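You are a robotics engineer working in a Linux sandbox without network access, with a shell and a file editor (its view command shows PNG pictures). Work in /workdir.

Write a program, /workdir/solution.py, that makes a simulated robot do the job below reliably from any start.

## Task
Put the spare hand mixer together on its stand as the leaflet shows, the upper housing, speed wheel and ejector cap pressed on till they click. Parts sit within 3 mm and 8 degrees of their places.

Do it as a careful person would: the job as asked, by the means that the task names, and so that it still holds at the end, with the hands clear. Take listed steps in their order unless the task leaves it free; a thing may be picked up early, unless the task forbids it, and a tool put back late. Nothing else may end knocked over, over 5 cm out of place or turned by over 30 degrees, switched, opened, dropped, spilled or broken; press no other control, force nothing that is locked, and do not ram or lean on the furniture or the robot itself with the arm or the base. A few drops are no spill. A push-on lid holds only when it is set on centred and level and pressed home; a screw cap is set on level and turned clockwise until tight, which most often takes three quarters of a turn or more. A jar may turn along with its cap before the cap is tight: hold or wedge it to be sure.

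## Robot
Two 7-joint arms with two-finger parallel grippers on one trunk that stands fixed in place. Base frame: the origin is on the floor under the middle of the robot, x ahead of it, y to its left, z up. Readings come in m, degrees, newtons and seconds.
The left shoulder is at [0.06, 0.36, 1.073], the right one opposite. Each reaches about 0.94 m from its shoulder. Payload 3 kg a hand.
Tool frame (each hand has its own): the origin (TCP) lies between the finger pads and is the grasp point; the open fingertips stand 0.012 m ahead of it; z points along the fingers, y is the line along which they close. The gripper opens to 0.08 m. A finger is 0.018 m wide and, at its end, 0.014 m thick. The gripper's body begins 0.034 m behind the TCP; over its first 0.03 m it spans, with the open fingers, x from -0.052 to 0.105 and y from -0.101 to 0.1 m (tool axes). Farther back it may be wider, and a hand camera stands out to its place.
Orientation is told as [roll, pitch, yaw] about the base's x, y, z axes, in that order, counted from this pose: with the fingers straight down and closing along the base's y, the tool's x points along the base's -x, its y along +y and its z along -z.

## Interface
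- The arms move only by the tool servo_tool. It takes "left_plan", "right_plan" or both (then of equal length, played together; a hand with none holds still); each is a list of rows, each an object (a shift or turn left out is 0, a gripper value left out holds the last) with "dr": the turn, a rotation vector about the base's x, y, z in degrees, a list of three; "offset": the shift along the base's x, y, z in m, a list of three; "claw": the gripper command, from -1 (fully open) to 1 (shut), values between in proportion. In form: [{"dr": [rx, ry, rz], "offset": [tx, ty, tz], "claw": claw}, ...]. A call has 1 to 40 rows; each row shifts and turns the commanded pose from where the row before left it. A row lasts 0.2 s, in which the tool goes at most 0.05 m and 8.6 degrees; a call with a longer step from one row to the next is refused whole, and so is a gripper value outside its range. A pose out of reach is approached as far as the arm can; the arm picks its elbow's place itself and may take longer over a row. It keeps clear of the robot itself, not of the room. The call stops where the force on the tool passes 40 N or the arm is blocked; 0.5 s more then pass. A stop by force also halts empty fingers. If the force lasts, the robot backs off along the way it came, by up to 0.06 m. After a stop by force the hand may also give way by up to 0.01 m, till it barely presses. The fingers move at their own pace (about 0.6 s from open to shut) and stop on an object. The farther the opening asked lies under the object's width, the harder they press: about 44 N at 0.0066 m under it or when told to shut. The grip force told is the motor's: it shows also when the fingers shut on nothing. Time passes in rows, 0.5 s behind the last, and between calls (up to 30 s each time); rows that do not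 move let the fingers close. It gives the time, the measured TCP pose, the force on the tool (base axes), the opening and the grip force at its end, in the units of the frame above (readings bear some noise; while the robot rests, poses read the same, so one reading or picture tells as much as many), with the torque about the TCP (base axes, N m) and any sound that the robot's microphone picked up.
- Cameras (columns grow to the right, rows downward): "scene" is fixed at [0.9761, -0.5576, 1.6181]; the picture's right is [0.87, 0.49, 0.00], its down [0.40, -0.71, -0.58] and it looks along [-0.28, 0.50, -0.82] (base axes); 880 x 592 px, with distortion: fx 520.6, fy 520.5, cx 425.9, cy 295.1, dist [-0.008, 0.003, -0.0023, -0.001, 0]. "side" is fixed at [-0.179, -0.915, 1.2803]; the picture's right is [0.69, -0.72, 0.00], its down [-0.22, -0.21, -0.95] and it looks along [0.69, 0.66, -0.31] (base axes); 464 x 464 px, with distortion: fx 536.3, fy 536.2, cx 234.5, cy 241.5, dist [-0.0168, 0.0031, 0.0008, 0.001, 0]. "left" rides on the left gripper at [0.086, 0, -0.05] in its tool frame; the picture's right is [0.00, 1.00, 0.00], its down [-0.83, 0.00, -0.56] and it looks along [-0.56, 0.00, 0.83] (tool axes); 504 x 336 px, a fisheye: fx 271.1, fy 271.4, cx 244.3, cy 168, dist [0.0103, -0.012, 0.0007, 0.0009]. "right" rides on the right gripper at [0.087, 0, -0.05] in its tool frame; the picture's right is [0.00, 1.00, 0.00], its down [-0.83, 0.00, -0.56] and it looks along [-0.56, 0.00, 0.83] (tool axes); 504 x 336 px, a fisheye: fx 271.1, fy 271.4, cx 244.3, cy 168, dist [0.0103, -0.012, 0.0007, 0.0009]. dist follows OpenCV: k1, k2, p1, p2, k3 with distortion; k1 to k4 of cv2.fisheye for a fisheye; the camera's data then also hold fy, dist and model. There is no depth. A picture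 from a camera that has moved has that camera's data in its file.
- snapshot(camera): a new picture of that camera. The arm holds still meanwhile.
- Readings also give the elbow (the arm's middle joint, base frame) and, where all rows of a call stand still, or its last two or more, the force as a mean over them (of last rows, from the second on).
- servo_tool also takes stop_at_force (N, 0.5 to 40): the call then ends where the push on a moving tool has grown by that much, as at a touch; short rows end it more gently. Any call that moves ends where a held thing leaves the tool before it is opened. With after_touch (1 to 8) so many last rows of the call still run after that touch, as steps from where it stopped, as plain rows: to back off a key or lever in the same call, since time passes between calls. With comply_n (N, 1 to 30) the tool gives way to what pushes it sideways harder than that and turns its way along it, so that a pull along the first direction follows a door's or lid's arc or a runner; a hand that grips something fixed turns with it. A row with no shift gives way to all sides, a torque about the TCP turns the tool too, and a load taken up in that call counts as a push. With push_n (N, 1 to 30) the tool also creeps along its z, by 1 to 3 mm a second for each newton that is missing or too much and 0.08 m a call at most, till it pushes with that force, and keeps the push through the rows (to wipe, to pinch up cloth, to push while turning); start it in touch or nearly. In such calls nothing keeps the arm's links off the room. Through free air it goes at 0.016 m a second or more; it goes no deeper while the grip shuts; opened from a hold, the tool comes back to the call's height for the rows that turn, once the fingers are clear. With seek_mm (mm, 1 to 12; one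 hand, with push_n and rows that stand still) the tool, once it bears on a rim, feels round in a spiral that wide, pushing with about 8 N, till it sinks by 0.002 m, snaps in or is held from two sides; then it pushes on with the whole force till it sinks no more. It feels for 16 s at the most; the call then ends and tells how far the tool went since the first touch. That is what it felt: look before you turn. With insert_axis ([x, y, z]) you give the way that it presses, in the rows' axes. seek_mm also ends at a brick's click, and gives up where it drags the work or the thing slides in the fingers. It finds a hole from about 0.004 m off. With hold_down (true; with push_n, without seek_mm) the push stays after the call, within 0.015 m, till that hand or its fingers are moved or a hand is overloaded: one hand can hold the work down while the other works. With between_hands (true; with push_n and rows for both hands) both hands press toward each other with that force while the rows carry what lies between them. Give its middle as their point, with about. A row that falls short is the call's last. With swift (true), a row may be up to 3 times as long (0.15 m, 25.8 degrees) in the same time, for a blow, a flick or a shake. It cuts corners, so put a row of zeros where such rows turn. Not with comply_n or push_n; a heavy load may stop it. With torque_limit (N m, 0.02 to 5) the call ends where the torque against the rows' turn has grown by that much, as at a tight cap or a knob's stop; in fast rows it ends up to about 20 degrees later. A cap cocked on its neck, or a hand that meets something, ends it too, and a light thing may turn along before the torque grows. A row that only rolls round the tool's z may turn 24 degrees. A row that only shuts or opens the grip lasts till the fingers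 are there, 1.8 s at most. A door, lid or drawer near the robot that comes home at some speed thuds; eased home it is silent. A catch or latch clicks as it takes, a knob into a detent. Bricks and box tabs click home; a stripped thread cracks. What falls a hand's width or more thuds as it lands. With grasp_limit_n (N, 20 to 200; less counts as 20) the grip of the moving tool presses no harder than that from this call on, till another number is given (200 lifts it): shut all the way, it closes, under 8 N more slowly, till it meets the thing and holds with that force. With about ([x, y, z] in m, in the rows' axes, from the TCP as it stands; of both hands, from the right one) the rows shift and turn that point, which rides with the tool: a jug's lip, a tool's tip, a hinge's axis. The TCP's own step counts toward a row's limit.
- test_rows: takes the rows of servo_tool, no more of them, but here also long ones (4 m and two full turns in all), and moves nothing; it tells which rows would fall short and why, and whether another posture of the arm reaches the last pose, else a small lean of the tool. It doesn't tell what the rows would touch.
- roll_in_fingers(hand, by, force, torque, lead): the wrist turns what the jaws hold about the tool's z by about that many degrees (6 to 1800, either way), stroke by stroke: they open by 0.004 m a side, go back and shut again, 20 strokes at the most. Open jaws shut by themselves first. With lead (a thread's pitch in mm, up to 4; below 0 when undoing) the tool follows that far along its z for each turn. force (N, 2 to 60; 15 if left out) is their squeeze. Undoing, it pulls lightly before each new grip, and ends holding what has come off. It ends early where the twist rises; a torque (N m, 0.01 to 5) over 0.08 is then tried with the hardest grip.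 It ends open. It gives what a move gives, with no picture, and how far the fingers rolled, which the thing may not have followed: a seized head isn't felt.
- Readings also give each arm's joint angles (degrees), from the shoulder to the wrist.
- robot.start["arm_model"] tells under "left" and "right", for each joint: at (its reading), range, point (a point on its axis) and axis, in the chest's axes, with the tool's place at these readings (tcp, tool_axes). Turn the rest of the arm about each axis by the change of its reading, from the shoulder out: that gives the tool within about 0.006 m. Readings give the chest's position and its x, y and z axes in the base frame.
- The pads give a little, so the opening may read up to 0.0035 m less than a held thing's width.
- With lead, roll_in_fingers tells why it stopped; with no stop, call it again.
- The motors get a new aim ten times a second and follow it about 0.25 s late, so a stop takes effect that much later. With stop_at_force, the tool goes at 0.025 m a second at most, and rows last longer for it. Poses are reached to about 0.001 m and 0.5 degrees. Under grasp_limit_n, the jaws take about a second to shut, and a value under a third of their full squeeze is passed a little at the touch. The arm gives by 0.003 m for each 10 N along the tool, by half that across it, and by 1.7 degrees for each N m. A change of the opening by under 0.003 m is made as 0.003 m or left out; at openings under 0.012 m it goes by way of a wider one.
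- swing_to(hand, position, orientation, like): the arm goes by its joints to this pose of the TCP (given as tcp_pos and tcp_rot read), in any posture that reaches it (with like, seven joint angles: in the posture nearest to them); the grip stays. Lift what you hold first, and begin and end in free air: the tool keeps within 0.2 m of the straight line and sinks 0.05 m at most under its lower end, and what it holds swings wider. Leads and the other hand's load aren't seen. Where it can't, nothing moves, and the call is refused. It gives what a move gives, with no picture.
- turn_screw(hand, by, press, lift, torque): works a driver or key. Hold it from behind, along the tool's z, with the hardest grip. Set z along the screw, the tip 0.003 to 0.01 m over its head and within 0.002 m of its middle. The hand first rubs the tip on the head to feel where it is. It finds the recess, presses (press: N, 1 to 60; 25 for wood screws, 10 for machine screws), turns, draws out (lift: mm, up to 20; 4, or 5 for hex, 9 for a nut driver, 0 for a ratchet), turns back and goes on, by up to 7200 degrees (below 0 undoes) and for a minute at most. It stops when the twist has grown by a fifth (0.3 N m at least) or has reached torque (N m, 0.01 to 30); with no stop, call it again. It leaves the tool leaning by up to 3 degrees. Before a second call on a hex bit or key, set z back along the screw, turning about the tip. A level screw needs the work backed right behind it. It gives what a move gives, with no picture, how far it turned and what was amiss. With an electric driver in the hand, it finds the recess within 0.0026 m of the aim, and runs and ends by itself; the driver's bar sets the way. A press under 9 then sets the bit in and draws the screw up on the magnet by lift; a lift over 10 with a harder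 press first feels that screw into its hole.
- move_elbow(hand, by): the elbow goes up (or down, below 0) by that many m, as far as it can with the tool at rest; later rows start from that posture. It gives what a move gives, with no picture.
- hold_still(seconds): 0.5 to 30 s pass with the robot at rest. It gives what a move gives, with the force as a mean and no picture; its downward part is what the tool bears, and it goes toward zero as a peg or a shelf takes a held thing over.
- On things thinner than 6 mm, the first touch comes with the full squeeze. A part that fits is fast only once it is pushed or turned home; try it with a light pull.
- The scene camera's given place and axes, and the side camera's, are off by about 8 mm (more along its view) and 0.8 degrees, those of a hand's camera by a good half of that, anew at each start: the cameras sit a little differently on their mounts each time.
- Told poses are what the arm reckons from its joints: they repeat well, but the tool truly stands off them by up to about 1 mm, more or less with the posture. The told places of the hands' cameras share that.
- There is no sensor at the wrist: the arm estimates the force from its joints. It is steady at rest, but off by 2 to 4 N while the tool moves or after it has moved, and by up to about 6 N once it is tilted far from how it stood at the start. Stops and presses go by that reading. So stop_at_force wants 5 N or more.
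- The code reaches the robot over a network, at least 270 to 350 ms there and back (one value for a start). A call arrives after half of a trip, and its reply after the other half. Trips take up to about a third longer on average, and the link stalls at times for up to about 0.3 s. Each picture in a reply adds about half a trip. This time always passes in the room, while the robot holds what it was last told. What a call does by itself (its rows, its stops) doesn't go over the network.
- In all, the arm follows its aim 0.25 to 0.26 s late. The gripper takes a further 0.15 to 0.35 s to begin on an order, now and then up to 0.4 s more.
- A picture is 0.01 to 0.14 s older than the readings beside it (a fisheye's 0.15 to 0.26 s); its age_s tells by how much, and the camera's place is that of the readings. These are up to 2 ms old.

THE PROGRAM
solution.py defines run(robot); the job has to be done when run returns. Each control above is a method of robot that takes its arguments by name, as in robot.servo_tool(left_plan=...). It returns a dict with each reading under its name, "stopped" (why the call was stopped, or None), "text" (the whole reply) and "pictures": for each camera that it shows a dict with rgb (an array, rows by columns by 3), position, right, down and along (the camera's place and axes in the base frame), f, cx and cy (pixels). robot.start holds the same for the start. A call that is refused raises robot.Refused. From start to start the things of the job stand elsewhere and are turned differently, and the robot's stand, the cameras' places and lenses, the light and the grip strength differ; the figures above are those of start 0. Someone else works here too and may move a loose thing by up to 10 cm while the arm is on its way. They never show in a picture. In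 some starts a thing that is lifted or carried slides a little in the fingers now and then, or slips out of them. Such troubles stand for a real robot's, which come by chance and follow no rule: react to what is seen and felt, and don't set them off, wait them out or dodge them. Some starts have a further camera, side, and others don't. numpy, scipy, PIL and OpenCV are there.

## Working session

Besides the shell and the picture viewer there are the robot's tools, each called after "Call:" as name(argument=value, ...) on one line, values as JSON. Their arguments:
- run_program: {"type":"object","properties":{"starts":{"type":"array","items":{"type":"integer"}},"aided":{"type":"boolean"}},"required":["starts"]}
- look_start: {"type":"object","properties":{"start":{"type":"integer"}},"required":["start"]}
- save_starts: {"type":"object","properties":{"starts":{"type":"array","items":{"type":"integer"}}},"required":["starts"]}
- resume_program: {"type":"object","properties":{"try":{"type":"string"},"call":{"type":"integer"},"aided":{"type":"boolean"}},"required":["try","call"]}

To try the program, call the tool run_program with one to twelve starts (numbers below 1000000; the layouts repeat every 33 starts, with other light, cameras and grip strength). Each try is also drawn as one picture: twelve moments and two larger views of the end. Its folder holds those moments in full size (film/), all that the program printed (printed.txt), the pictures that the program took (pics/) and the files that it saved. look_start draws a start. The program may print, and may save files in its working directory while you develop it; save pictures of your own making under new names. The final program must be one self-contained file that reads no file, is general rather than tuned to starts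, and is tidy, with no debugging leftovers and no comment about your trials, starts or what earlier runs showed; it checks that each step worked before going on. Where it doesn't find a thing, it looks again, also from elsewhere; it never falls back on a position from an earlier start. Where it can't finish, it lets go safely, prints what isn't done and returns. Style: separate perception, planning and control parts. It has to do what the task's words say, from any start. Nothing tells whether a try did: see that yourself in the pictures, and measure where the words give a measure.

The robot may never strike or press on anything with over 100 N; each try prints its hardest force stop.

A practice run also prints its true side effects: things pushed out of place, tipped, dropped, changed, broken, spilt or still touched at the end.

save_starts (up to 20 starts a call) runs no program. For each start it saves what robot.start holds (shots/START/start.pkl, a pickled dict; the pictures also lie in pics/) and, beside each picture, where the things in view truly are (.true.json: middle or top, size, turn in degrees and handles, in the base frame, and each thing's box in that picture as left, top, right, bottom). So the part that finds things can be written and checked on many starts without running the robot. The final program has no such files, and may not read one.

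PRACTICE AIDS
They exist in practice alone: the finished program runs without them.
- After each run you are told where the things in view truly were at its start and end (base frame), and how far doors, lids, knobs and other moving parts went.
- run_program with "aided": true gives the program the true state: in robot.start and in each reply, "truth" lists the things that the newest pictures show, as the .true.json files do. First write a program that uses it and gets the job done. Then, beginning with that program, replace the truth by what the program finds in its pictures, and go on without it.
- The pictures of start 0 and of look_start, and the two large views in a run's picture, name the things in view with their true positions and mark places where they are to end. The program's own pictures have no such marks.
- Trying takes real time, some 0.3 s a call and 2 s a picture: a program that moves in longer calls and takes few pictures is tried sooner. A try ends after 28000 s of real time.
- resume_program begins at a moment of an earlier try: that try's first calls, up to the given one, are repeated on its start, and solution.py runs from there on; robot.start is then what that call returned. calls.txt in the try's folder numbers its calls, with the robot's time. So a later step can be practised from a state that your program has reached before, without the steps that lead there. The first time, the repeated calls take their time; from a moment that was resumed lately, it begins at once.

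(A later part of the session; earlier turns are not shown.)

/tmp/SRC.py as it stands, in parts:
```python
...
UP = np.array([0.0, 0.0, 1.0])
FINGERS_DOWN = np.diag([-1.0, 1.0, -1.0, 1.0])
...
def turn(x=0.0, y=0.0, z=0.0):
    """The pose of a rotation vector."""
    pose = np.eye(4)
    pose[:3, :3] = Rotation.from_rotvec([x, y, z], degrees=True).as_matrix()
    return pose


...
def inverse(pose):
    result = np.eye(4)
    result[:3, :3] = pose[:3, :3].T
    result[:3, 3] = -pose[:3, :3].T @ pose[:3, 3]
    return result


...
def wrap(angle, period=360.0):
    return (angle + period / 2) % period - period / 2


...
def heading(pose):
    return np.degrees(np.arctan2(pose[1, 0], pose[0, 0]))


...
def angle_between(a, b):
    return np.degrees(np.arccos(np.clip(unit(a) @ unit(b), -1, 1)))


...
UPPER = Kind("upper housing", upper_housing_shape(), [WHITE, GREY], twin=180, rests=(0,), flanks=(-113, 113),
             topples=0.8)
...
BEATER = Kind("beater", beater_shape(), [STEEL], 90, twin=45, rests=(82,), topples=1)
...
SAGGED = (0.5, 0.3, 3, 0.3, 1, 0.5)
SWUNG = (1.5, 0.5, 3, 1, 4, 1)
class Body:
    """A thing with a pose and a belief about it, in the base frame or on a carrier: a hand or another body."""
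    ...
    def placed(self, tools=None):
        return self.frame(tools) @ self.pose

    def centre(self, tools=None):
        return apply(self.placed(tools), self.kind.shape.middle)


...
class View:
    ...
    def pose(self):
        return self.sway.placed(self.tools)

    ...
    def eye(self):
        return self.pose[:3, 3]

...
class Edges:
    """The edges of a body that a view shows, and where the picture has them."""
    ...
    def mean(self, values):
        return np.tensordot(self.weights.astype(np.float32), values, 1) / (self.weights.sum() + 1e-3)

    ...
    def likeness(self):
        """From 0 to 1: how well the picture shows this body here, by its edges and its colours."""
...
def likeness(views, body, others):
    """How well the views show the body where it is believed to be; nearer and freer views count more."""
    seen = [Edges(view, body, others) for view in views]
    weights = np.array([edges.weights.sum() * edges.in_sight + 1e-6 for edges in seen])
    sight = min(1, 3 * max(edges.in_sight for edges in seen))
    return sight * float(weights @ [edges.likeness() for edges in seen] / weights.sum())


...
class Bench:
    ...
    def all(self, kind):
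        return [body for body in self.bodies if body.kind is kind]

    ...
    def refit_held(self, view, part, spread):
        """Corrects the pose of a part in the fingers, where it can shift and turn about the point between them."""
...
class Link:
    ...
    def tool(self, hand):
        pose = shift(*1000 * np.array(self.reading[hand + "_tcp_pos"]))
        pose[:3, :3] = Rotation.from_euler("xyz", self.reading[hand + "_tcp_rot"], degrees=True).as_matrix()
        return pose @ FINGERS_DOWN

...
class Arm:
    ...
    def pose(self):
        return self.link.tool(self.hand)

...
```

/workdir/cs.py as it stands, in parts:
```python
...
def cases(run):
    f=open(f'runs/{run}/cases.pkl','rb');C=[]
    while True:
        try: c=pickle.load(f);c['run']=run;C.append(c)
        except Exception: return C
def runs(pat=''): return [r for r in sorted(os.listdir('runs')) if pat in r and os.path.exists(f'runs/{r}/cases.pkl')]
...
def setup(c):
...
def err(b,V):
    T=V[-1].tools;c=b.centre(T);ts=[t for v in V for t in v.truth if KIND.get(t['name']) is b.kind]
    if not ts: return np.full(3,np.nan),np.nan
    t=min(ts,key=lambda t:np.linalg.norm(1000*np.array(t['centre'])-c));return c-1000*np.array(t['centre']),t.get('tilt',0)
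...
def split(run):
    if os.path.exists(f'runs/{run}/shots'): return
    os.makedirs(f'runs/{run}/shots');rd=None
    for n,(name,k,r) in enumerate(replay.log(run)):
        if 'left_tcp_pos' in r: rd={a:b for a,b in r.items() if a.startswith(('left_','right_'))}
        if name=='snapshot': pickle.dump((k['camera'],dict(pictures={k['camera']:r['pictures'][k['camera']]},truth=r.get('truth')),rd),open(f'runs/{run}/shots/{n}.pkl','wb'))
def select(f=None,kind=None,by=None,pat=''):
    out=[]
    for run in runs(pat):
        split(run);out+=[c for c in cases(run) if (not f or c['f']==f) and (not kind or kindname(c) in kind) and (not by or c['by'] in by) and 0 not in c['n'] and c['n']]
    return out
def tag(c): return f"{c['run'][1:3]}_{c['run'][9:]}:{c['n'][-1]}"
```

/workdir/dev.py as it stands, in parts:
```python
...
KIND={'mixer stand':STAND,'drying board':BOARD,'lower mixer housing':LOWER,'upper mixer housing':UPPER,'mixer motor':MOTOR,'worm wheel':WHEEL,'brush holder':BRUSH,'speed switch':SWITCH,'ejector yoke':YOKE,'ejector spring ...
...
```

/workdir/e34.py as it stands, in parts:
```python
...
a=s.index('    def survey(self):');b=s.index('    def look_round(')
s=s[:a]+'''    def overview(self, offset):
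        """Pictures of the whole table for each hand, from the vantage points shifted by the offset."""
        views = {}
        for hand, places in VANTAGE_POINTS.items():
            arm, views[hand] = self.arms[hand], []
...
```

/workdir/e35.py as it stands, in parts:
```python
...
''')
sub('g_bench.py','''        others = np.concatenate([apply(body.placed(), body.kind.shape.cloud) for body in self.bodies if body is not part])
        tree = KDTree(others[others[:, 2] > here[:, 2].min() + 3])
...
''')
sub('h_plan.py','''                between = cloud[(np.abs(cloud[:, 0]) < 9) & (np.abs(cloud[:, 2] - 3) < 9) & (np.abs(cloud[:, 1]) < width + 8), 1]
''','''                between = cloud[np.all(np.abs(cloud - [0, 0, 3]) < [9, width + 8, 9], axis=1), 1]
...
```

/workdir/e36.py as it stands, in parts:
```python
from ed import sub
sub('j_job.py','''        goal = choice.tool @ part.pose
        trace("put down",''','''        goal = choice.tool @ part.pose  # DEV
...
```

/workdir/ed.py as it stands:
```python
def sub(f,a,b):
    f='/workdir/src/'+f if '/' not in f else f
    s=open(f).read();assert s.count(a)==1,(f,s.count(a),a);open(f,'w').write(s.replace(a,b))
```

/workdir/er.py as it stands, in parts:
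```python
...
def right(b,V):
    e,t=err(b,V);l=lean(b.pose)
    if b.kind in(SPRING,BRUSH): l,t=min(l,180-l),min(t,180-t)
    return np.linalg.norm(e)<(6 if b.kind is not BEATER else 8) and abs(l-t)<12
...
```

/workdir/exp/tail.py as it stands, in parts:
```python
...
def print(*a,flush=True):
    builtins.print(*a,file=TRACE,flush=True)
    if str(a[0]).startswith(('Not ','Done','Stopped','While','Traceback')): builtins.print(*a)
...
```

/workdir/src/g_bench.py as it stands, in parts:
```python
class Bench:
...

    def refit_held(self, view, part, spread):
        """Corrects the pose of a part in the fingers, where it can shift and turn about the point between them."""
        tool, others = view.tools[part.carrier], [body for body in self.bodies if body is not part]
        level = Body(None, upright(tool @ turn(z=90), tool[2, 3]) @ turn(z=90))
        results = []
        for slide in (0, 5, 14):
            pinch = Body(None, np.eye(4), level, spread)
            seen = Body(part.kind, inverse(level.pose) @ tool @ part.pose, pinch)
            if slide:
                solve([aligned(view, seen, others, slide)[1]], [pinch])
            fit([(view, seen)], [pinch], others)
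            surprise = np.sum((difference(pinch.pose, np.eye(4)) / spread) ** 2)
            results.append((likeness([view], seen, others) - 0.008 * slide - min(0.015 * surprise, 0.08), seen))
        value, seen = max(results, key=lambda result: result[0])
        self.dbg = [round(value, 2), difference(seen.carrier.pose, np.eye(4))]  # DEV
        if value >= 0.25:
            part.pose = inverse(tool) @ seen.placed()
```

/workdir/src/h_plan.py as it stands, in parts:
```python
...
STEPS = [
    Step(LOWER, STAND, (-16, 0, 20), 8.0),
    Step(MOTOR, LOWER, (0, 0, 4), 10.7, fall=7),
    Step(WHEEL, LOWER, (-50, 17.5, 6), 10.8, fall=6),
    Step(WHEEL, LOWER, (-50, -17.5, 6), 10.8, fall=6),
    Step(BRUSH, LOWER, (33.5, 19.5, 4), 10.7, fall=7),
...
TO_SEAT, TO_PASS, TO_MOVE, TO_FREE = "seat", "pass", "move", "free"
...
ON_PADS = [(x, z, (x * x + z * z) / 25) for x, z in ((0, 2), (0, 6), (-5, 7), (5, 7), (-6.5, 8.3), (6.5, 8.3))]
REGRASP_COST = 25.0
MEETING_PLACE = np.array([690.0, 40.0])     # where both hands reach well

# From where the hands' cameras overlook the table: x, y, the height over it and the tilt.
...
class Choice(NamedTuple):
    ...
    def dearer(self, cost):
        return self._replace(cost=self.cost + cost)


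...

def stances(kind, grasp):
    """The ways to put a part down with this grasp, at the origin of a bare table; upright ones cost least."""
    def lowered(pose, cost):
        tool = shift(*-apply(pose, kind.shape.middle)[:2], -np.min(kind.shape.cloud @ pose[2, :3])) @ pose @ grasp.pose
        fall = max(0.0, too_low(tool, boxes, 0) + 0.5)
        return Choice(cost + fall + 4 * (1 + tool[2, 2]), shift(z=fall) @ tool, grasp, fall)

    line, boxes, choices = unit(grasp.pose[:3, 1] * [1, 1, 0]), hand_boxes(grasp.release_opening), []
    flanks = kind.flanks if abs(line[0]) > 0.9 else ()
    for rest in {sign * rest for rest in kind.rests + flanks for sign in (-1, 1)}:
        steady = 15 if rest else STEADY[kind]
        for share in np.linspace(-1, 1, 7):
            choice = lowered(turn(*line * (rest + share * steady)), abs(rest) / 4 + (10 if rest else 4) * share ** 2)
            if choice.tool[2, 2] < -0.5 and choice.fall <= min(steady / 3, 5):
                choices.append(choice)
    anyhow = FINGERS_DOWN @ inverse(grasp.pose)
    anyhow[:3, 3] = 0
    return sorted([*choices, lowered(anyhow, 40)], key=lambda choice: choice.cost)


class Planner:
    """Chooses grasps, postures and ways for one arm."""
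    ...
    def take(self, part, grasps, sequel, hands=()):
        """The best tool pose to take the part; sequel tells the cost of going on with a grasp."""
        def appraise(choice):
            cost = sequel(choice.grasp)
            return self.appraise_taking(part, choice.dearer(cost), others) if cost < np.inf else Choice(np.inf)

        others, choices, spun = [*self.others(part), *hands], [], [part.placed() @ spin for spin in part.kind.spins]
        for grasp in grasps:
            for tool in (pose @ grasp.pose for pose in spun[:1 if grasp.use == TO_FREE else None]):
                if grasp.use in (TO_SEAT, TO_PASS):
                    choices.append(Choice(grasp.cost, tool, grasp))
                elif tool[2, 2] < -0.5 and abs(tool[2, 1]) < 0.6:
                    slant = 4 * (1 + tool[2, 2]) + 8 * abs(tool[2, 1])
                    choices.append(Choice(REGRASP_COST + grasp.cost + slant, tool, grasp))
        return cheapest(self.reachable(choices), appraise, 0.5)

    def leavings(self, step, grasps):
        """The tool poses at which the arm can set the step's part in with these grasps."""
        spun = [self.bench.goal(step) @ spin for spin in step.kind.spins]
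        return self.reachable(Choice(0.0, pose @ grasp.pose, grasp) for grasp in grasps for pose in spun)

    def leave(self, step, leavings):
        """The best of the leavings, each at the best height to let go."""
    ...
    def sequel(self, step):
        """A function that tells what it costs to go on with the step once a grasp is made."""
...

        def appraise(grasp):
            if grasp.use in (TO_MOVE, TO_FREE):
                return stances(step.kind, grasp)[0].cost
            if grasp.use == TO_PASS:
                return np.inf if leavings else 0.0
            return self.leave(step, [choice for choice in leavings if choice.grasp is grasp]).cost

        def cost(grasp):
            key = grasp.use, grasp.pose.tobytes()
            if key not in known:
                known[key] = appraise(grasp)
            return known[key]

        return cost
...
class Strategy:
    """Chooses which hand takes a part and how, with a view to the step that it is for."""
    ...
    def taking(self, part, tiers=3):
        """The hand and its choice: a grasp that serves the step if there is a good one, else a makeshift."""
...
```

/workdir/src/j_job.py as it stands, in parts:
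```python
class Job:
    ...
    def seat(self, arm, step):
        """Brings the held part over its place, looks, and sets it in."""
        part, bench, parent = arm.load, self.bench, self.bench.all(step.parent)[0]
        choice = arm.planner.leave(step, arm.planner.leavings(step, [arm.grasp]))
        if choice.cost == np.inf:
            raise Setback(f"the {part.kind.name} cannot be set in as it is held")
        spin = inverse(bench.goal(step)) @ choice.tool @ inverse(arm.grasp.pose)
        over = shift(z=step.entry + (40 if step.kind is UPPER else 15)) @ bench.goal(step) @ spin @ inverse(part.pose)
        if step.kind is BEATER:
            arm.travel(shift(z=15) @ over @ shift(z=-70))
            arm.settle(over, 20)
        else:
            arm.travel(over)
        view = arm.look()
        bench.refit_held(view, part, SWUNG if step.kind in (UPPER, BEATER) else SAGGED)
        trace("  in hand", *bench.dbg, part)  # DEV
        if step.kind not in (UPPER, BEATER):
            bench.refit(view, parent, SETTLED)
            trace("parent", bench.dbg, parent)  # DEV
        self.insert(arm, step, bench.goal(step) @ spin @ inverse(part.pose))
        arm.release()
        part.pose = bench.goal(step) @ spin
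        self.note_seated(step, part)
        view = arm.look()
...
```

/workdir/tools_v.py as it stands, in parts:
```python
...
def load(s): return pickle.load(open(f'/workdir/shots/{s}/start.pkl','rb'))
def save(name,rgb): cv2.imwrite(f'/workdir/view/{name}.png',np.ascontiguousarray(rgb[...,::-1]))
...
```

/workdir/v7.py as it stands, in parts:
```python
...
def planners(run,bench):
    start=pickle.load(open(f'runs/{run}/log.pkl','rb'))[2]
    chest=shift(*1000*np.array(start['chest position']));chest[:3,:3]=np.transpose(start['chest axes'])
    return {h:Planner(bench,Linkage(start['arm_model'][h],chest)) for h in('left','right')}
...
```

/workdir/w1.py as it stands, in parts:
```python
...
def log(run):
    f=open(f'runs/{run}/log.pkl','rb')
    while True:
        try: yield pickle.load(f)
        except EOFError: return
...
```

View /workdir/view/a.png

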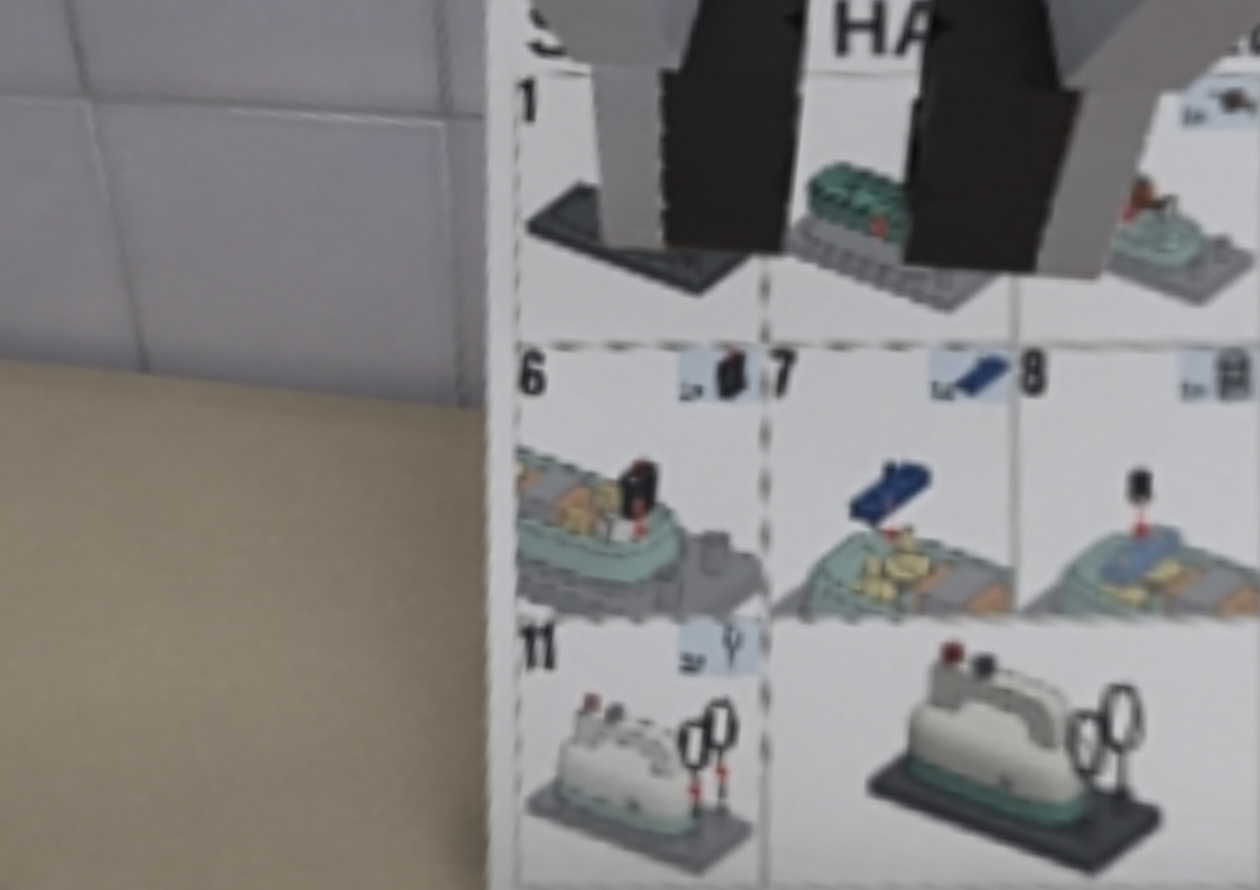

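View /workdir/view/b.png

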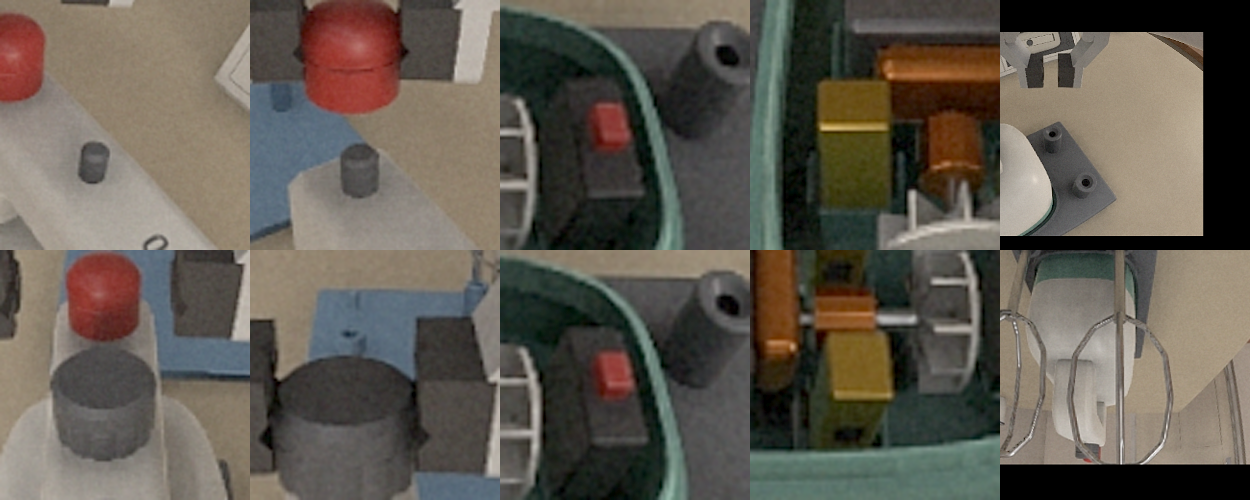

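```bash
cd /workdir && ls runs | grep "^026" | tr '\n' ' '; for r in 026_start344 026_start346; do awk '/== beater/{f=1} f' runs/$r/trace.txt | grep -v "at part\|parent" | sed 's/  */ /g' | cut -c1-165 | head -34; done; cat w1.py | head -20
```

```text
026_start200 026_start201 026_start337 026_start339 026_start340 026_start344 026_start346 026_start348 026_start349 026_start350 026_start351 026_start352 [262] == beater 649.50
[264] plan left 0.28 (45, 0.128, 'pass', 15.0) [ 0.7 0.1 -0.7] [[ 0.7 0. -0.7]
 [ 0. 0. 112. ]]
[267] pre [0.64] err[ 0.6 0.4 -0.2] yaw0 lean1/2 [-0.7 0. -0. 0. -0.6 1.8]
[270] gripped 44.10 45 [ 0.4 -0. -0.3 0. -0.1 -0. ]
[273] in hand 0.68 [ 0. 0. 0.3 0.3 -1.3 -0.3] err[-0.2 -0.1 0.3] yaw-1 lean1/3
[273] taker 0.51 [0.1 1. 0. ] [ 0. -0.7 -0.7]
[276] taker sees [0.73] [-0. -0. -2.4 1.5 0. 0.8] err[-0.1 -1. -2.2] yaw-0 lean3/3
[279] gripped 4.60 6 [-0.7 0. -0.4 0. -0.2 -0. ]
[285] in hand 0.48 [ 2.7 0.1 2. 0.1 -1.5 0.5] err[-0.3 0.7 -0.8] yaw1 lean2/0
[289] down [0. 0.] 23.08 [-0.1 1.5 23.1 0.4 -0.1 0.1] [-2.3, 2.8, -0.2]
[292] down [ 0. -0.5] 22.27 [-0.3 1.9 22.3 0.4 -0. 0.2] [-0.2, 2.9, -1.4]
[295] down [-0.5 -0.5] -0.02 [-0.4 1.1 -0. 0.1 0. -0.3] [-2.0, 3.9, 2.9]
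[299] confirm beater 0.54 [-0.7 -1.3 -0. 0.1 1.1 1.4] err[-0.7 -4. -0.3] yaw-1 lean1/3
[299] == beater 754.30
[299] plan left 0.06 (45, 0.0, 'pass', 15.0) [ 0.8 0.1 -0.6] [[ 0.8 0. -0.6]
 [ 0. 0. 112. ]]
[303] pre [0.65] err[ 1.6 0. -0.2] yaw0 lean0/2 [-0.7 0.9 0. -0. -0.5 1.5]
[306] gripped 44.10 45 [ 0.3 -0. -0.5 -0. 0. -0. ]
[310] in hand 0.68 [ 1. 0. 0. 0. -0.7 0.5] err[-0.6 0.4 -0.2] yaw1 lean1/2
[310] taker 0.00 [-0.1 1. 0. ] [ 0.1 -0.8 -0.6]
[313] taker sees [0.67] [ 0.1 -1.2 -1.9 0.6 -0. -0.7] err[-0.5 -2.5 -2.1] yaw-0 lean1/2
[316] gripped 4.60 6 [-0.3 -0. 0.1 -0. -0.2 0. ]
[322] in hand 0.48 [ 2.5 -0. 2.3 0. -1.6 0.1] err[ 0.3 -0.4 -0.5] yaw0 lean1/1
[326] down [0. 0.] 0.46 [-0.7 0.3 0.5 -0.1 -0.2 0.3] [-1.6, 1.3, 4.6]
[330] confirm beater 0.63 [ 0.2 -0.8 -0.9 -0.1 -0.6 0.3] err[ 0. -1.8 -1.2] yaw0 lean1/2
[333] confirm beater 0.66 [-2.4 -1.7 -0.8 0.6 -0.7 1.4] err[-0.1 0.4 -1. ] yaw-1 lean1/3
[333] confirm beater 0.62 [-1.5 -0.8 0.2 -0.3 -0.2 0.7] err[ 1.9 -0.1 0. ] yaw1 lean0/2
Done: the mixer is assembled.
[255] == beater 659.10
[257] plan left 0.48 (45, 0.128, 'pass', 15.0) [ 0.7 0.1 -0.7] [[ 0.7 0. -0.7]
 [ 0. 0. 112. ]]
[260] pre [0.68] err[-0.4 -0.2 -0.2] yaw0 lean0/2 [-1.3 0.4 0. 0.2 -0.4 0.1]
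[265] gripped 43.70 45 [ 0. -0. 0.2 -0. 0.2 0. ]
[268] in hand 0.73 [ 0.7 0.1 -0.1 -0.1 -0.5 -0.2] err[-0. -0.2 -0.1] yaw-0 lean0/2
[268] taker 0.49 [0.1 1. 0. ] [ 0. -0.7 -0.7]
[271] taker sees [0.62] [ 0.3 0.5 -2.7 1.3 0. 0.2] err[ 0.3 -1.4 -2.8] yaw0 lean2/2
[275] gripped 4.50 6 [ 0.1 0. -0.8 0. -0. -0. ]
[282] in hand 0.39 [ 1.4 -0. 2.2 -0.1 -0.4 0.9] err[-0.3 0.3 -0.3] yaw-1 lean1/0
[288] down [0. 0.] 0.11 [ 0.2 -0.1 0.1 0.3 -0.1 0.2] [-1.0, 1.5, 5.8]
[292] confirm beater 0.60 [ 1. 0.1 -1.4 0. 0.7 1.3] err[-0.7 -2.1 -1.7] yaw0 lean1/0
[292] == beater 766.40
[292] plan left 0.17 (45, 0.128, 'pass', 15.0) [ 0.7 0. -0.7] [[ 0.7 0. -0.7]
 [ 0. 0. 112. ]]
[296] pre [0.69] err[-0.1 -0.8 -0.1] yaw0 lean1/2 [-2. -0. 0. 0. -0.3 11.6]
[300] gripped 43.70 45 [-0.7 0. 0.5 -0. 0.1 -0. ]
[303] in hand 0.73 [ 0.9 0.1 0. -0.6 -0.5 -0.1] err[-0.7 0.3 0.5] yaw0 lean1/2
[303] taker 0.00 [-0.1 1. 0. ] [ 0. -0.7 -0.7]
[307] taker sees [0.65] [ 0.2 0.4 -2.5 1.7 0.2 -1.3] err[-0.2 -1.4 -2.1] yaw-1 lean2/2
[310] gripped 4.30 6 [-0.2 -0. -0.5 0. 0. 0. ]
[316] in hand 0.37 [ 2.8 0.2 2. -0.2 -1.5 0.6] err[-0.7 0.3 -0.3] yaw-1 lean2/0
[321] down [0. 0.] 22.35 [-0.9 1.8 22.3 0.1 -0.1 -0.1] [0.1, 4.0, 0.5]
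[325] down [ 0. -0.5] 22.97 [-0.6 1.4 22.9 0.3 -0.2 -0. ] [0.2, 3.0, 1.6]
[328] down [-1. 2.] -0.05 [-0.2 2.5 -0.1 -0.2 0.2 -0. ] [1.1, 2.3, 0.7]
[332] confirm beater 0.61 [ 0.3 0.4 -1.1 0.1 -0.2 -1. ] err[-0.6 -2.4 -1.4] yaw-2 lean0/2
[335] confirm beater 0.48 [ 0.6 0.1 0.2 0.1 -0.4 2.2] err[ 0.2 -0.6 0. ] yaw1 lean0/0
[335] confirm beater 0.59 [-1.2 0.6 -0.3 0. -0.3 0.6] err[ 0.7 -0.8 -0.5] yaw-0 lean0/2
Done: the mixer is assembled.
import pickle,sys
def log(run):
    f=open(f'runs/{run}/log.pkl','rb')
    while True:
        try: yield pickle.load(f)
        except EOFError: return
if __name__=='__main__':
  run,a,b,name=sys.argv[1],int(sys.argv[2]),int(sys.argv[3]),sys.argv[4]
  for n,(f,k,r) in enumerate(log(run)):
    if n>b: break
    if n>=a:
        ts=[t for t in r.get('truth') or [] if name in t['name']]
        if ts: print(n,f,r.get('clock'),[([round(1000*v) for v in t['centre']],t.get('tilt'),t['yaw']) for t in ts])
```

```bash
cd /workdir && cat > x5.py <<'EOF'
import sys,glob,numpy as np
from w1 import log
for run in sorted(glob.glob('runs/'+sys.argv[1]+'*')):
    run=run[5:];seq={};hy={}
    for n,(f,k,r) in enumerate(log(run)):
        if 'right_tcp_rot' in r: last=r
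        for t in r.get('truth') or []:
            c=1000*np.array(t['centre'])
            if 'beater' in t['name'] and abs(c[1]+208)<12 and c[2]>820:
                key=736 if c[0]<764 else 792
                if abs(c[0]-key)<10:
                    s=seq.setdefault(key,[]);v=(round((t['yaw']+45)%90-45),t.get('tilt'),'up' if c[2]>835 else '')
                    if not s: hy[key]=round(t['yaw']),np.round(last['right_tcp_rot']).tolist()
                    if not s or s[-1]!=v: s.append(v)
    print(run[9:],*[f"| {k} {hy[k][0]} hand{hy[k][1][2]:.0f} "+' '.join(f'{a}/{b}{c}' for a,b,c in s) for k,s in seq.items()])
EOF
python x5.py 026; python x5.py 025 | head -12
```

```text
200 | 792 179 hand-110 -1/1up 0/3up 7/0up 0/1up 0/0up 0/1up 0/0up -1/0up 0/0up -1/1up -1/0up 0/0up -1/0up -1/1up -1/0up -1/1up -1/0up -1/1up -1/0up -1/1up -1/0up -1/1up -1/2 | 736 -175 hand-89 5/1up 6/1up 12/3up 18/4up 3/1up 2/1up 2/0up 2/1up 2/0up 2/1 2/2
201
337
339 | 792 -177 hand-97 3/0up 2/1up 2/0up 2/0 2/2 | 736 -180 hand-138 0/1up 0/1 0/0
340 | 792 -179 hand-68 1/2up 2/2up 1/1up 1/2up 3/1 3/2 | 736 178 hand-59 -2/2up -2/0up -1/1up -1/0up -2/1up -2/1 -2/0
344 | 792 -180 hand109 0/0up 0/2up 0/1up 0/2up 1/1up 2/0 2/3 | 736 -180 hand27 0/1up 0/0up 0/1up 0/0 0/2
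346 | 792 -179 hand74 1/0up 2/0up 0/1up 1/0up 0/1up 1/1up 1/0up 1/0 | 736 -179 hand86 1/0up 1/2up 1/1up 1/2up 1/1up 1/2up 1/1up 1/2up 1/1up 1/2up 1/2
348 | 792 -177 hand-6 3/1up 4/1up 4/0up 4/1up 5/1up 5/0up 5/1up 5/1 5/0 5/3 | 736 179 hand70 -1/1up -1/0up 0/0up 0/0 0/2 0/3
349 | 792 -90 hand-88 0/6up 0/7up -1/1up -1/2up 0/2up -1/2up 0/2up -1/2up 0/2up 0/3up 0/3 | 736 -179 hand-0 1/1up 0/1up 0/1 0/2
350 | 792 180 hand135 0/1up 0/0 | 736 179 hand54 -1/1up 0/1up -1/1up 0/1up 0/0 0/2
351 | 792 -176 hand-51 4/0up 3/0up 3/1up 3/0up 3/1up 4/0up 4/2 | 736 -2 hand76 -2/3up -1/3up -1/2up -2/2up -2/3up -1/2up -1/3up -2/3up -1/3up -2/3up -3/3up -2/3up -3/3up -3/2up -3/3up -4/3
352
330 | 792 -177 hand83 3/0up 3/0 | 736 180 hand-86 0/0up -1/0up -1/1up -1/1 -1/0
331 | 792 -177 hand100 3/0up 3/0 | 736 180 hand-140 0/0up 0/1up 0/0up 0/0
334 | 792 -180 hand92 0/0up 0/1up 3/0 3/3 | 736 -180 hand34 0/0up 1/0up 0/0up 0/0
337
339
340 | 792 -179 hand-28 1/2up 1/0up 2/0 2/3 | 736 180 hand123 0/1up 0/0up 0/1up 0/0up 0/1up 0/1 0/2 0/3 -31/3
341 | 792 180 hand46 0/1up -1/1up 0/1up 0/0up 0/0 | 736 171 hand-134 -9/0up -9/1up -9/0up -9/1up -10/0up -10/0 -10/3
342 | 792 -180 hand170 0/0up 0/2up 0/1up 1/2up 0/0 0/2 | 736 -180 hand-82 0/1up 0/0up 0/0 0/2
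344
345 | 792 -179 hand-82 1/2up 1/1up 3/1 3/2 | 736 179 hand-118 -1/1up 0/0up 0/1up 0/1 0/3
346
347 | 792 -178 hand-144 2/1up 2/0up 1/1up 2/1 2/3 | 736 180 hand-50 0/0up 0/0 0/2
```

```bash
cd /workdir && export OMP_NUM_THREADS=1 OPENBLAS_NUM_THREADS=1; cat > x6.py <<'EOF'
from cs import *
from multiprocessing import Pool
SP=eval(sys.argv[1]) if len(sys.argv)>1 else None
def yawerr(b,V):
    T=V[-1].tools;c=b.centre(T);t=min([t for t in V[0].truth if KIND.get(t['name']) is b.kind],key=lambda t:np.linalg.norm(1000*np.array(t['centre'])-c))
    return wrap(heading(b.placed(T))-t['yaw'],90)
def one(c):
    bench,V,A=setup(c);b=A[0]
    try: y0=yawerr(b,V)
    except ValueError: return None
    t=time.time();bench.refit_held(V[0],b,SP or A[1]);return tag(c),y0,yawerr(b,V),err(b,V)[0],bench.dbg[0],time.time()-t
C=[c for c in select('refit_held',['beater'],[sys.argv[2] if len(sys.argv)>2 else 'seat'],'02')];R=[r for r in Pool(2).map(one,C) if r]
E=np.array([r[3] for r in R]);print(len(R),'rms yaw',np.std([r[1] for r in R]).round(1),np.std([r[2] for r in R]).round(1),'pos',np.sqrt((E**2).mean(0)).round(2),'like',np.median([r[4] for r in R]),'t %.1f'%np.mean([r[5] for r in R]))
print(*[f'{r[0]} {r[1]:.0f}>{r[2]:.0f}' for r in R if max(abs(r[1]),abs(r[2]))>2.6],sep=' | ')
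EOF
python x6.py; python x6.py "(1.5,.5,3,1,4,6)"
```

```text
66 rms yaw 3.0 2.9 pos [0.84 1.9  2.01] like 0.43 t 0.4
25_330:355 -4>-3 | 25_331:356 -3>-3 | 25_341:324 8>8 | 26_200:181 -3>-2 | 26_339:313 -3>-3 | 26_348:296 -3>-4 | 26_351:277 -4>-4 | 27_337:300 -3>-3 | 27_354:439 -3>-2 | 27_355:411 -6>-6 | 27_355:450 -7>-7 | 27_356:476 -6>-7 | 27_358:462 6>6 | 27_358:572 -3>-2 | 27_359:416 3>4 | 27_359:457 -10>-10 | 27_362:372 -3>-2 | 27_362:412 7>7 | 27_363:437 -3>-3 | 27_363:469 -8>-8 | 28_371:228 -3>-3
66 rms yaw 3.0 2.8 pos [0.85 1.9  1.99] like 0.435 t 0.3
25_330:355 -4>-3 | 25_331:356 -3>-3 | 25_341:324 8>8 | 26_200:181 -3>-2 | 26_339:313 -3>-3 | 26_348:296 -3>-4 | 26_351:277 -4>-4 | 27_337:300 -3>-3 | 27_354:439 -3>-2 | 27_355:411 -6>-6 | 27_355:450 -7>-7 | 27_356:476 -6>-7 | 27_358:462 6>6 | 27_358:572 -3>-2 | 27_359:416 3>4 | 27_359:457 -10>-10 | 27_362:372 -3>-2 | 27_362:412 7>6 | 27_363:437 -3>-3 | 27_363:469 -8>-8 | 28_371:228 -3>-3
```

```bash
cd /workdir && export OMP_NUM_THREADS=1 OPENBLAS_NUM_THREADS=1; cat > x7.py <<'EOF'
from cs import *
from PIL import Image
ims=[]
for run,t in (('027_start359','27_359:457'),('026_start348','26_348:296'),('027_start358','27_358:462'),('026_start344','26_344:285')):
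    c=[c for c in select('refit_held',['beater'],['seat'],run) if tag(c)==t][0]
    bench,V,A=setup(c);b=A[0];v=V[0];bench.refit_held(v,b,A[1]);im=v.rgb.copy()
    for x,y in Edges(v,b).pixels.round().astype(int): im[y,x]=(255,0,0)
    ims.append(cv2.resize(im[::-1,::-1],None,fx=1.25,fy=1.25))
Image.fromarray(np.vstack([np.hstack(ims[:2]),np.hstack(ims[2:])])).save('view/a.png')
EOF
python x7.py
```

```text
(no output)
```

View /workdir/view/a.png

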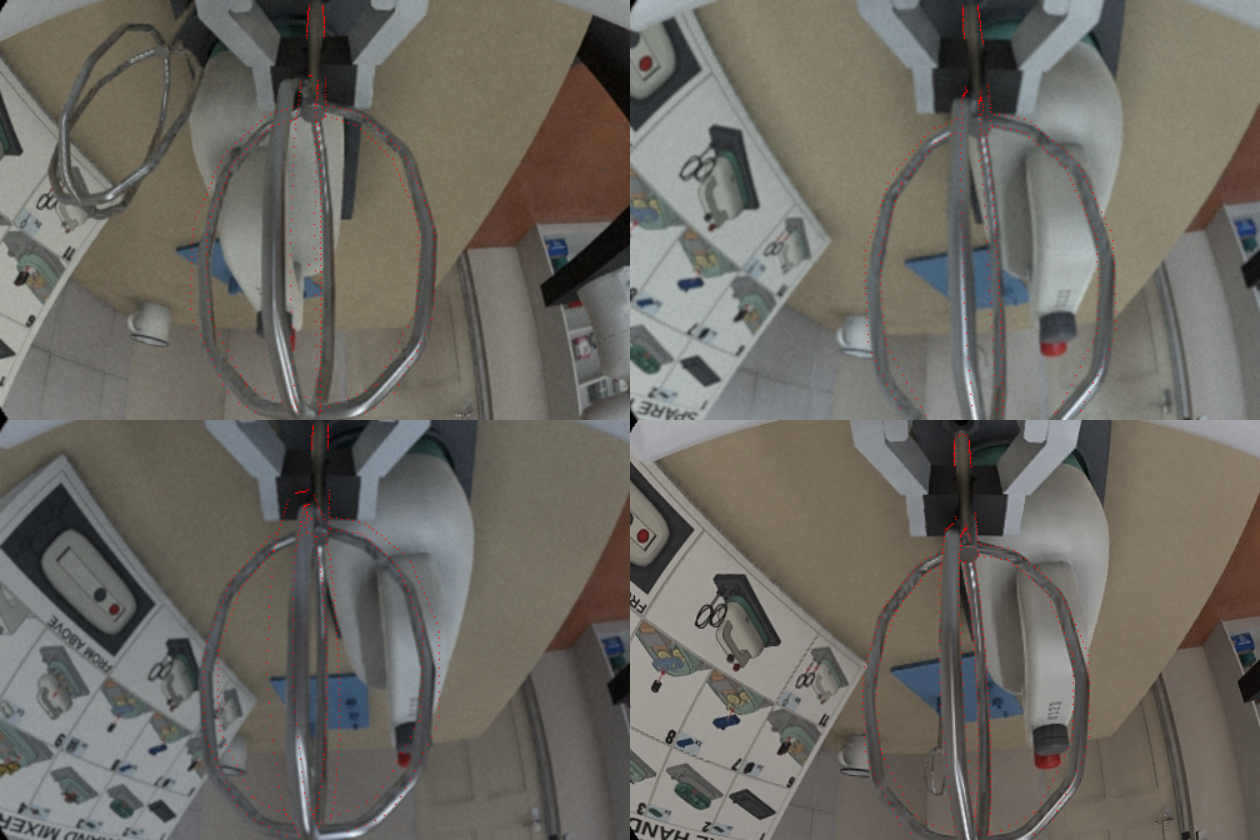

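```bash
cd /workdir && export OMP_NUM_THREADS=1 OPENBLAS_NUM_THREADS=1; cat > e37.py <<'EOF'
from ed import sub
sub('g_bench.py','''    def refit_held(self, view, part, spread):
        """Corrects the pose of a part in the fingers, where it can shift and turn about the point between them."""
''','''    def refit_held(self, view, part, spread, rolls=(0,)):
        """Corrects the pose of a part in the fingers, where it can shift, swing, and maybe roll about its own axis."""
''')
sub('g_bench.py','''        for slide in (0, 5, 14):
            pinch = Body(None, np.eye(4), level, spread)
            seen = Body(part.kind, inverse(level.pose) @ tool @ part.pose, pinch)
''','''        for slide, roll in product((0, 5, 14), rolls):
            pinch = Body(None, np.eye(4), level, spread)
            seen = Body(part.kind, inverse(level.pose) @ tool @ part.pose @ turn(z=roll), pinch)
''')
sub('g_bench.py','''            results.append((likeness([view], seen, others) - 0.008 * slide - min(0.015 * surprise, 0.08), seen))
''','''            doubt = 0.008 * slide + 0.002 * abs(roll) + min(0.015 * surprise, 0.08)
            results.append((likeness([view], seen, others) - doubt, seen))
''')
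EOF
python e37.py; sed -i 's/bench.refit_held(V\[0\],b,SP or A\[1\])/bench.refit_held(V[0],b,SP or A[1],RO)/; s/^SP=.*/SP=eval(sys.argv[1]);RO=eval(sys.argv[3])/' x6.py; python x6.py None seat "range(-14,15,2)"; python x6.py "(1.5,.5,3,1,4,2)" seat "range(-15,16,3)"; cat exp/cases.py | head -30
```

```text
66 rms yaw 3.0 0.5 pos [0.84 1.89 1.83] like 0.46499999999999997 t 4.6
25_330:355 -4>0 | 25_331:356 -3>0 | 25_341:324 8>-0 | 26_200:181 -3>-1 | 26_339:313 -3>-1 | 26_348:296 -3>0 | 26_351:277 -4>-0 | 27_337:300 -3>0 | 27_354:439 -3>0 | 27_355:411 -6>-0 | 27_355:450 -7>-0 | 27_356:476 -6>-0 | 27_358:462 6>-0 | 27_358:572 -3>-2 | 27_359:416 3>1 | 27_359:457 -10>-0 | 27_362:372 -3>1 | 27_362:412 7>1 | 27_363:437 -3>1 | 27_363:469 -8>-0 | 28_371:228 -3>1
66 rms yaw 3.0 0.6 pos [0.84 1.86 1.86] like 0.46499999999999997 t 3.3
25_330:355 -4>0 | 25_331:356 -3>0 | 25_341:324 8>-0 | 26_200:181 -3>0 | 26_339:313 -3>-3 | 26_348:296 -3>0 | 26_351:277 -4>-1 | 27_337:300 -3>0 | 27_354:439 -3>0 | 27_355:411 -6>-0 | 27_355:450 -7>-0 | 27_356:476 -6>0 | 27_358:462 6>-0 | 27_358:572 -3>-2 | 27_359:416 3>1 | 27_359:457 -10>-0 | 27_362:372 -3>0 | 27_362:412 7>1 | 27_363:437 -3>0 | 27_363:469 -8>0 | 28_371:228 -3>0
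def hook_cases(out):
    def state(bench):
        B=[b for b in bench.bodies if b.kind.name!='hand']
        return B,dict(level=bench.level,bodies=[(b.kind.name,b.pose,B.index(b.carrier) if b.carrier in B else b.carrier,b.height,b.strayed) if b.carrier in B or not hasattr(b.carrier,'pose') else (b.kind.name,b.placed(),None,None,False) for b in B],missing=[(b.kind.name,b.pose) for b in bench.missing])
    look=Arm.look
    def looked(arm):
        v=look(arm);v.n=Spy.now.n;return v
    Arm.look=looked
    def wrap_(name):
        f=getattr(Bench,name)
        def g(bench,views,*a,**k):
            B,st=state(bench);V=views if isinstance(views,list) else [views]
            A=[('body',B.index(x)) if isinstance(x,Body) and x in B else ('loose',x.kind.name,x.pose) if isinstance(x,Body) else ('kind',x.name) if isinstance(x,Kind) else ('val',x) for x in a]
            pickle.dump(dict(f=name,n=[getattr(v,'n',0) for v in V],cams=[(v.camera.told,v.camera.pose,v.camera.table_tint) for v in V],st=st,args=A,by=__import__('sys')._getframe(1).f_code.co_name),out);out.flush()
            return f(bench,views,*a,**k)
        setattr(Bench,name,g)
    for name in ('refind','refit','refit_held','retrieve','traces','discover'): wrap_(name)
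```

```bash
cd /workdir && export OMP_NUM_THREADS=1 OPENBLAS_NUM_THREADS=1; cat > e38.py <<'EOF'
from ed import sub
sub('j_job.py','''        bench.refit_held(view, part, SWUNG if step.kind in (UPPER, BEATER) else SAGGED)
''','''        rolls = range(-16, 17, 2) if step.kind is BEATER else [0]       # a round stem rolls between the pads
        bench.refit_held(view, part, SWUNG if step.kind in (UPPER, BEATER) else SAGGED, rolls)
''')
sub('j_job.py','''        choice = arm.planner.leave(step, arm.planner.leavings(step, [arm.grasp]))
''','''        choice = arm.planner.leave(step, unflipped(step.kind, arm.pose, arm.planner.leavings(step, [arm.grasp])))
''')
sub('h_plan.py','''            cost = sequel(choice.grasp)
''','''            cost = sequel(choice)
''')
sub('h_plan.py','''sequel tells the cost of going on with a grasp."""''','''sequel tells the cost of going on from such a choice."""''')
sub('h_plan.py','''        def appraise(grasp):
            if grasp.use in (TO_MOVE, TO_FREE):
                return stances(step.kind, grasp)[0].cost
            if grasp.use == TO_PASS:
                return np.inf if leavings else 0.0
            return self.leave(step, [choice for choice in leavings if choice.grasp is grasp]).cost

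        def cost(grasp):
            key = grasp.use, grasp.pose.tobytes()
            if key not in known:
                known[key] = appraise(grasp)
            return known[key]
''','''        def cost(taking):
            grasp = taking.grasp
            if grasp.use == TO_PASS:
                return np.inf if leavings else 0.0
            ways = unflipped(step.kind, taking.tool, [choice for choice in leavings if choice.grasp is grasp])
            key = grasp.use, grasp.pose.tobytes(), *(way.cost for way in ways)
            if key not in known:
                known[key] = (self.leave(step, ways) if grasp.use == TO_SEAT else stances(step.kind, grasp)[0]).cost
            return known[key]
''')
sub('h_plan.py','''def stances(kind, grasp):
''','''def unflipped(kind, start, choices):
    """The choices, made dearer where from the tool's start they would turn a two-sided part end for end."""
    return [choice.dearer(FLIP_COST * (kind.period == 180 and choice.tool[:3, 1] @ start[:3, 1] < 0))
            for choice in choices]


def stances(kind, grasp):
''')
sub('h_plan.py','''REGRASP_COST = 25.0
''','''REGRASP_COST = 25.0
FLIP_COST = 12.0
''')
EOF
python e38.py; cat > x8.py <<'EOF'
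from v7 import *
import dev
from multiprocessing import Pool
G=Planner.take.__globals__
def one(c):
    bench,V,A=setup(c);part=A[0]
    if part.strayed: return
    PP=planners(c['run'],bench);k=part.kind
    step=[s for s in STEPS if s.kind is k][sum(b.carrier is not None for b in bench.all(k))];out=[]
    for fc in(0,12):
        G['FLIP_COST']=fc;S=Strategy(bench,PP,step);h,ch=S.taking(part,1)
        if ch.cost==np.inf: out.append((np.inf,0,0,0,0,0));continue
        lv=PP[h].leave(step,unflipped(k,ch.tool,PP[h].leavings(step,[ch.grasp])))
        out.append((round(ch.cost,1),int(lv.tool[:3,1]@ch.tool[:3,1]<0),h[0],round(heading(ch.tool@FINGERS_DOWN)),round(heading(lv.tool@FINGERS_DOWN)),round(angle_between(ch.tool[:3,2],-UP)),ch.grasp.width,lv.fall))
    return k.name,tag(c),out
C=select('refind',['brush holder','speed switch','ejector yoke'],None,'02');R=[r for r in Pool(2).map(one,C) if r]
for k in dict.fromkeys(r[0] for r in R):
    r=[x for x in R if x[0]==k];print(k,len(r),'flips',sum(x[2][0][1] for x in r),'->',sum(x[2][1][1] for x in r),'extra',np.round(sorted(x[2][1][0]-x[2][0][0] for x in r if x[2][0][1]),1))
    for x in [x for x in r if x[2][0][1]][:5]: print('  ',x[1],*x[2])
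EOF
time python x8.py
```

```text
brush holder 70 flips 0 -> 0 extra []
speed switch 37 flips 0 -> 0 extra []
ejector yoke 37 flips 20 -> 0 extra [-0.1 -0.1 -0.1 -0.1  0.   0.   0.   0.   0.   0.   0.   0.   0.   0.   0.   0.   0.   0.3  0.3  0.3]
   24_208:117 (0.3, 1, 'r', -12, 180, 8, 18, 0.0) (0.6, 0, 'r', -12, 0, 8, 18, 0.0)
   25_330:228 (0.2, 1, 'r', 23, 179, 8, 18, 0.0) (0.2, 0, 'r', 23, -1, 8, 18, 0.0)
   25_331:220 (0.2, 1, 'r', 16, 179, 8, 18, 0.0) (0.2, 0, 'r', 16, -1, 8, 18, 0.0)
   25_334:193 (0.2, 1, 'r', -1, -180, 8, 18, 0.0) (0.2, 0, 'r', -1, 0, 8, 18, 0.0)
   25_340:146 (0.2, 1, 'r', -12, -180, 8, 18, 0.0) (0.2, 0, 'r', -12, 0, 8, 18, 0.0)
real	2m17.665s
user	4m19.097s
sys	0m1.500s
```

```bash
cd /workdir && python - <<'EOF'
import glob,json,numpy as np
for run in ('400','402','409'):
    out=[]
    for f in sorted(glob.glob(f'runs/031_start{run}/pics/*right.json'),key=lambda f:int(f.split('/')[-1].split('_')[0])):
        j=json.load(open(f));r=j['right'];y=np.degrees(np.arctan2(-r[0],r[1]))
        if abs(y)>100: out.append((f.split('/')[-1][:3],round(y),np.round(j['position'],2)[:2].tolist()))
    print(run,out)
EOF
```

```text
400 [('018', 101, [0.61, 0.07]), ('023', 100, [0.61, 0.07]), ('189', 106, [0.65, -0.37]), ('196', 106, [0.65, -0.37]), ('277', 180, [0.84, -0.04]), ('285', -180, [0.84, -0.04]), ('312', 105, [0.84, -0.48]), ('316', 106, [0.84, -0.49]), ('340', 165, [0.84, -0.05]), ('349', 165, [0.84, -0.05]), ('399', -100, [0.78, -0.26]), ('408', -101, [0.78, -0.3])]
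402 [('018', 107, [0.65, 0.1]), ('023', 108, [0.64, 0.12]), ('040', 103, [0.67, -0.15]), ('046', 102, [0.67, -0.15]), ('210', 180, [0.84, -0.04]), ('220', 180, [0.84, -0.04]), ('275', 165, [0.84, -0.05]), ('296', 165, [0.83, -0.05]), ('349', -100, [0.78, -0.26]), ('361', -101, [0.77, -0.3])]
409 [('044', 105, [0.64, -0.14]), ('049', 105, [0.64, -0.13]), ('172', 119, [0.67, -0.54]), ('177', 120, [0.67, -0.54]), ('200', 180, [0.84, -0.04]), ('208', 180, [0.83, -0.04]), ('275', 165, [0.84, -0.05]), ('284', 165, [0.83, -0.05])]
```

```bash
cd /workdir && export OMP_NUM_THREADS=1 OPENBLAS_NUM_THREADS=1; python - <<'EOF'
from cs import *
out=[]
for run in runs('0'):
    f=open(f'runs/{run}/cases.pkl','rb')
    for i in range(12):
        try: c=pickle.load(f)
        except Exception: break
    L=[p for n,p,*_ in c['st']['bodies'] if n=='leaflet']
    out.append(run[1:3]+'_'+run[9:]+(' %d,%d,%d'%(*L[0][:2,3],heading(L[0])) if L else ' none'))
print(' | '.join(out))
EOF
grep -h leaflet runs/02[5-8]*/trace.txt | cut -d' ' -f3- | tr '\n' ' ' | cut -c1-1200
```

```text
22_123 992,-113,-104 | 24_200 934,-222,-90 | 24_201 991,-234,-78 | 24_202 983,-122,-105 | 24_203 1015,-76,-93 | 24_204 954,-33,-97 | 24_205 985,-55,-80 | 24_206 985,-59,-91 | 24_207 1012,-162,-86 | 24_208 1002,-231,-71 | 25_330 984,-122,-105 | 25_331 1017,-79,-99 | 25_334 998,-69,-105 | 25_337 967,45,-81 | 25_339 1015,-174,-86 | 25_340 1002,-230,-71 | 25_341 981,136,-90 | 25_342 none | 25_344 none | 25_345 962,-39,-77 | 25_346 none | 25_347 997,-195,-103 | 26_200 934,-227,-90 | 26_201 990,-235,-78 | 26_337 967,45,-81 | 26_339 1014,-173,-86 | 26_340 991,-197,-72 | 26_344 930,188,-79 | 26_346 991,-111,-99 | 26_348 992,-146,-95 | 26_349 1000,-159,-108 | 26_350 990,184,-92 | 26_351 945,-185,-91 | 26_352 999,-42,-97 |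 27_337 967,45,-81 | 27_353 994,-45,-92 | 27_354 978,-138,-101 | 27_355 999,198,-103 | 27_356 972,-97,-91 | 27_357 975,-212,-105 | 27_358 984,152,-89 | 27_359 1010,-203,-76 | 27_360 1005,-80,-96 | 27_361 978,56,-85 | 27_362 969,-100,-89 | 27_363 967,-141,-104 | 28_364 1014,-95,-99 | 28_365 933,-66,-90 | 28_366 960,-79,-78 | 28_367 978,-139,-105 | 28_368 1016,-80,-93 | 28_369 944,-124,-100 | 28_370 966,46,-80 | 28_371 986,-65,-91 | 29_365 none | 29_366 none | 30_365 932,-145,-90 | 30_366 959,-79,-78
[(0.42, 0), (0.26, 0), (0.21, 0)] [(np.float64(0.66), 0), (0.29, 0)] [(0.54, 0), (0.31, 0)] [(0.49, 0), (0.29, 0), (0.15, 0)] [(0.59, 0), (0.42, 0)] [(0.61, 0), (0.37, 0), (0.29, 0)] [(0.51, 0), (0.5, 0), (0.3, 0)] [(0.3, 0), (0.26, 0), (0.23, 0)] [(0.4, 0), (0.4, 0)] [(0.42, 0), (0.26, 0), (0.18, 0)] [(0.34, 0)] [(0.48, 0), (0.46, 0), (0.22, 0)] [0.52, 0.52, 0.31] [0.57, 0.47, 0.33] [0.5, 0.27] [0.57] [0.45, 0.17] [0.37, 0.34] [0.3, 0.27] [0.58] [0.72, 0.38, 0.31] [0.55, 0.38, 0.3] [0.59, 0.41, 0.4] [0.52, 0.27, 0.18] [0.51, 0.28] [0.78, 0.44, 0.29] [0.63, 0.47] [0.57, 0.53] [0.49, 0.37] [0.48, 0.39, 0.32] [0.48, 0.47, 0.39] [0.6, 0.35] [0.55, 0.23, 0.18] [0.44, 0.39] [0.54, 0.53] [0.53, 0.41, 0.16] [0.75, 0.15] [0.47, 0.42, 0.33] [0.44, 0.24] [0.68, 0.36, 0.27] [0.7, 0.21] [0.34, 0.18] [0.51, 0.49, 0.44] [0.47, 0.38, 0.32] 
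```

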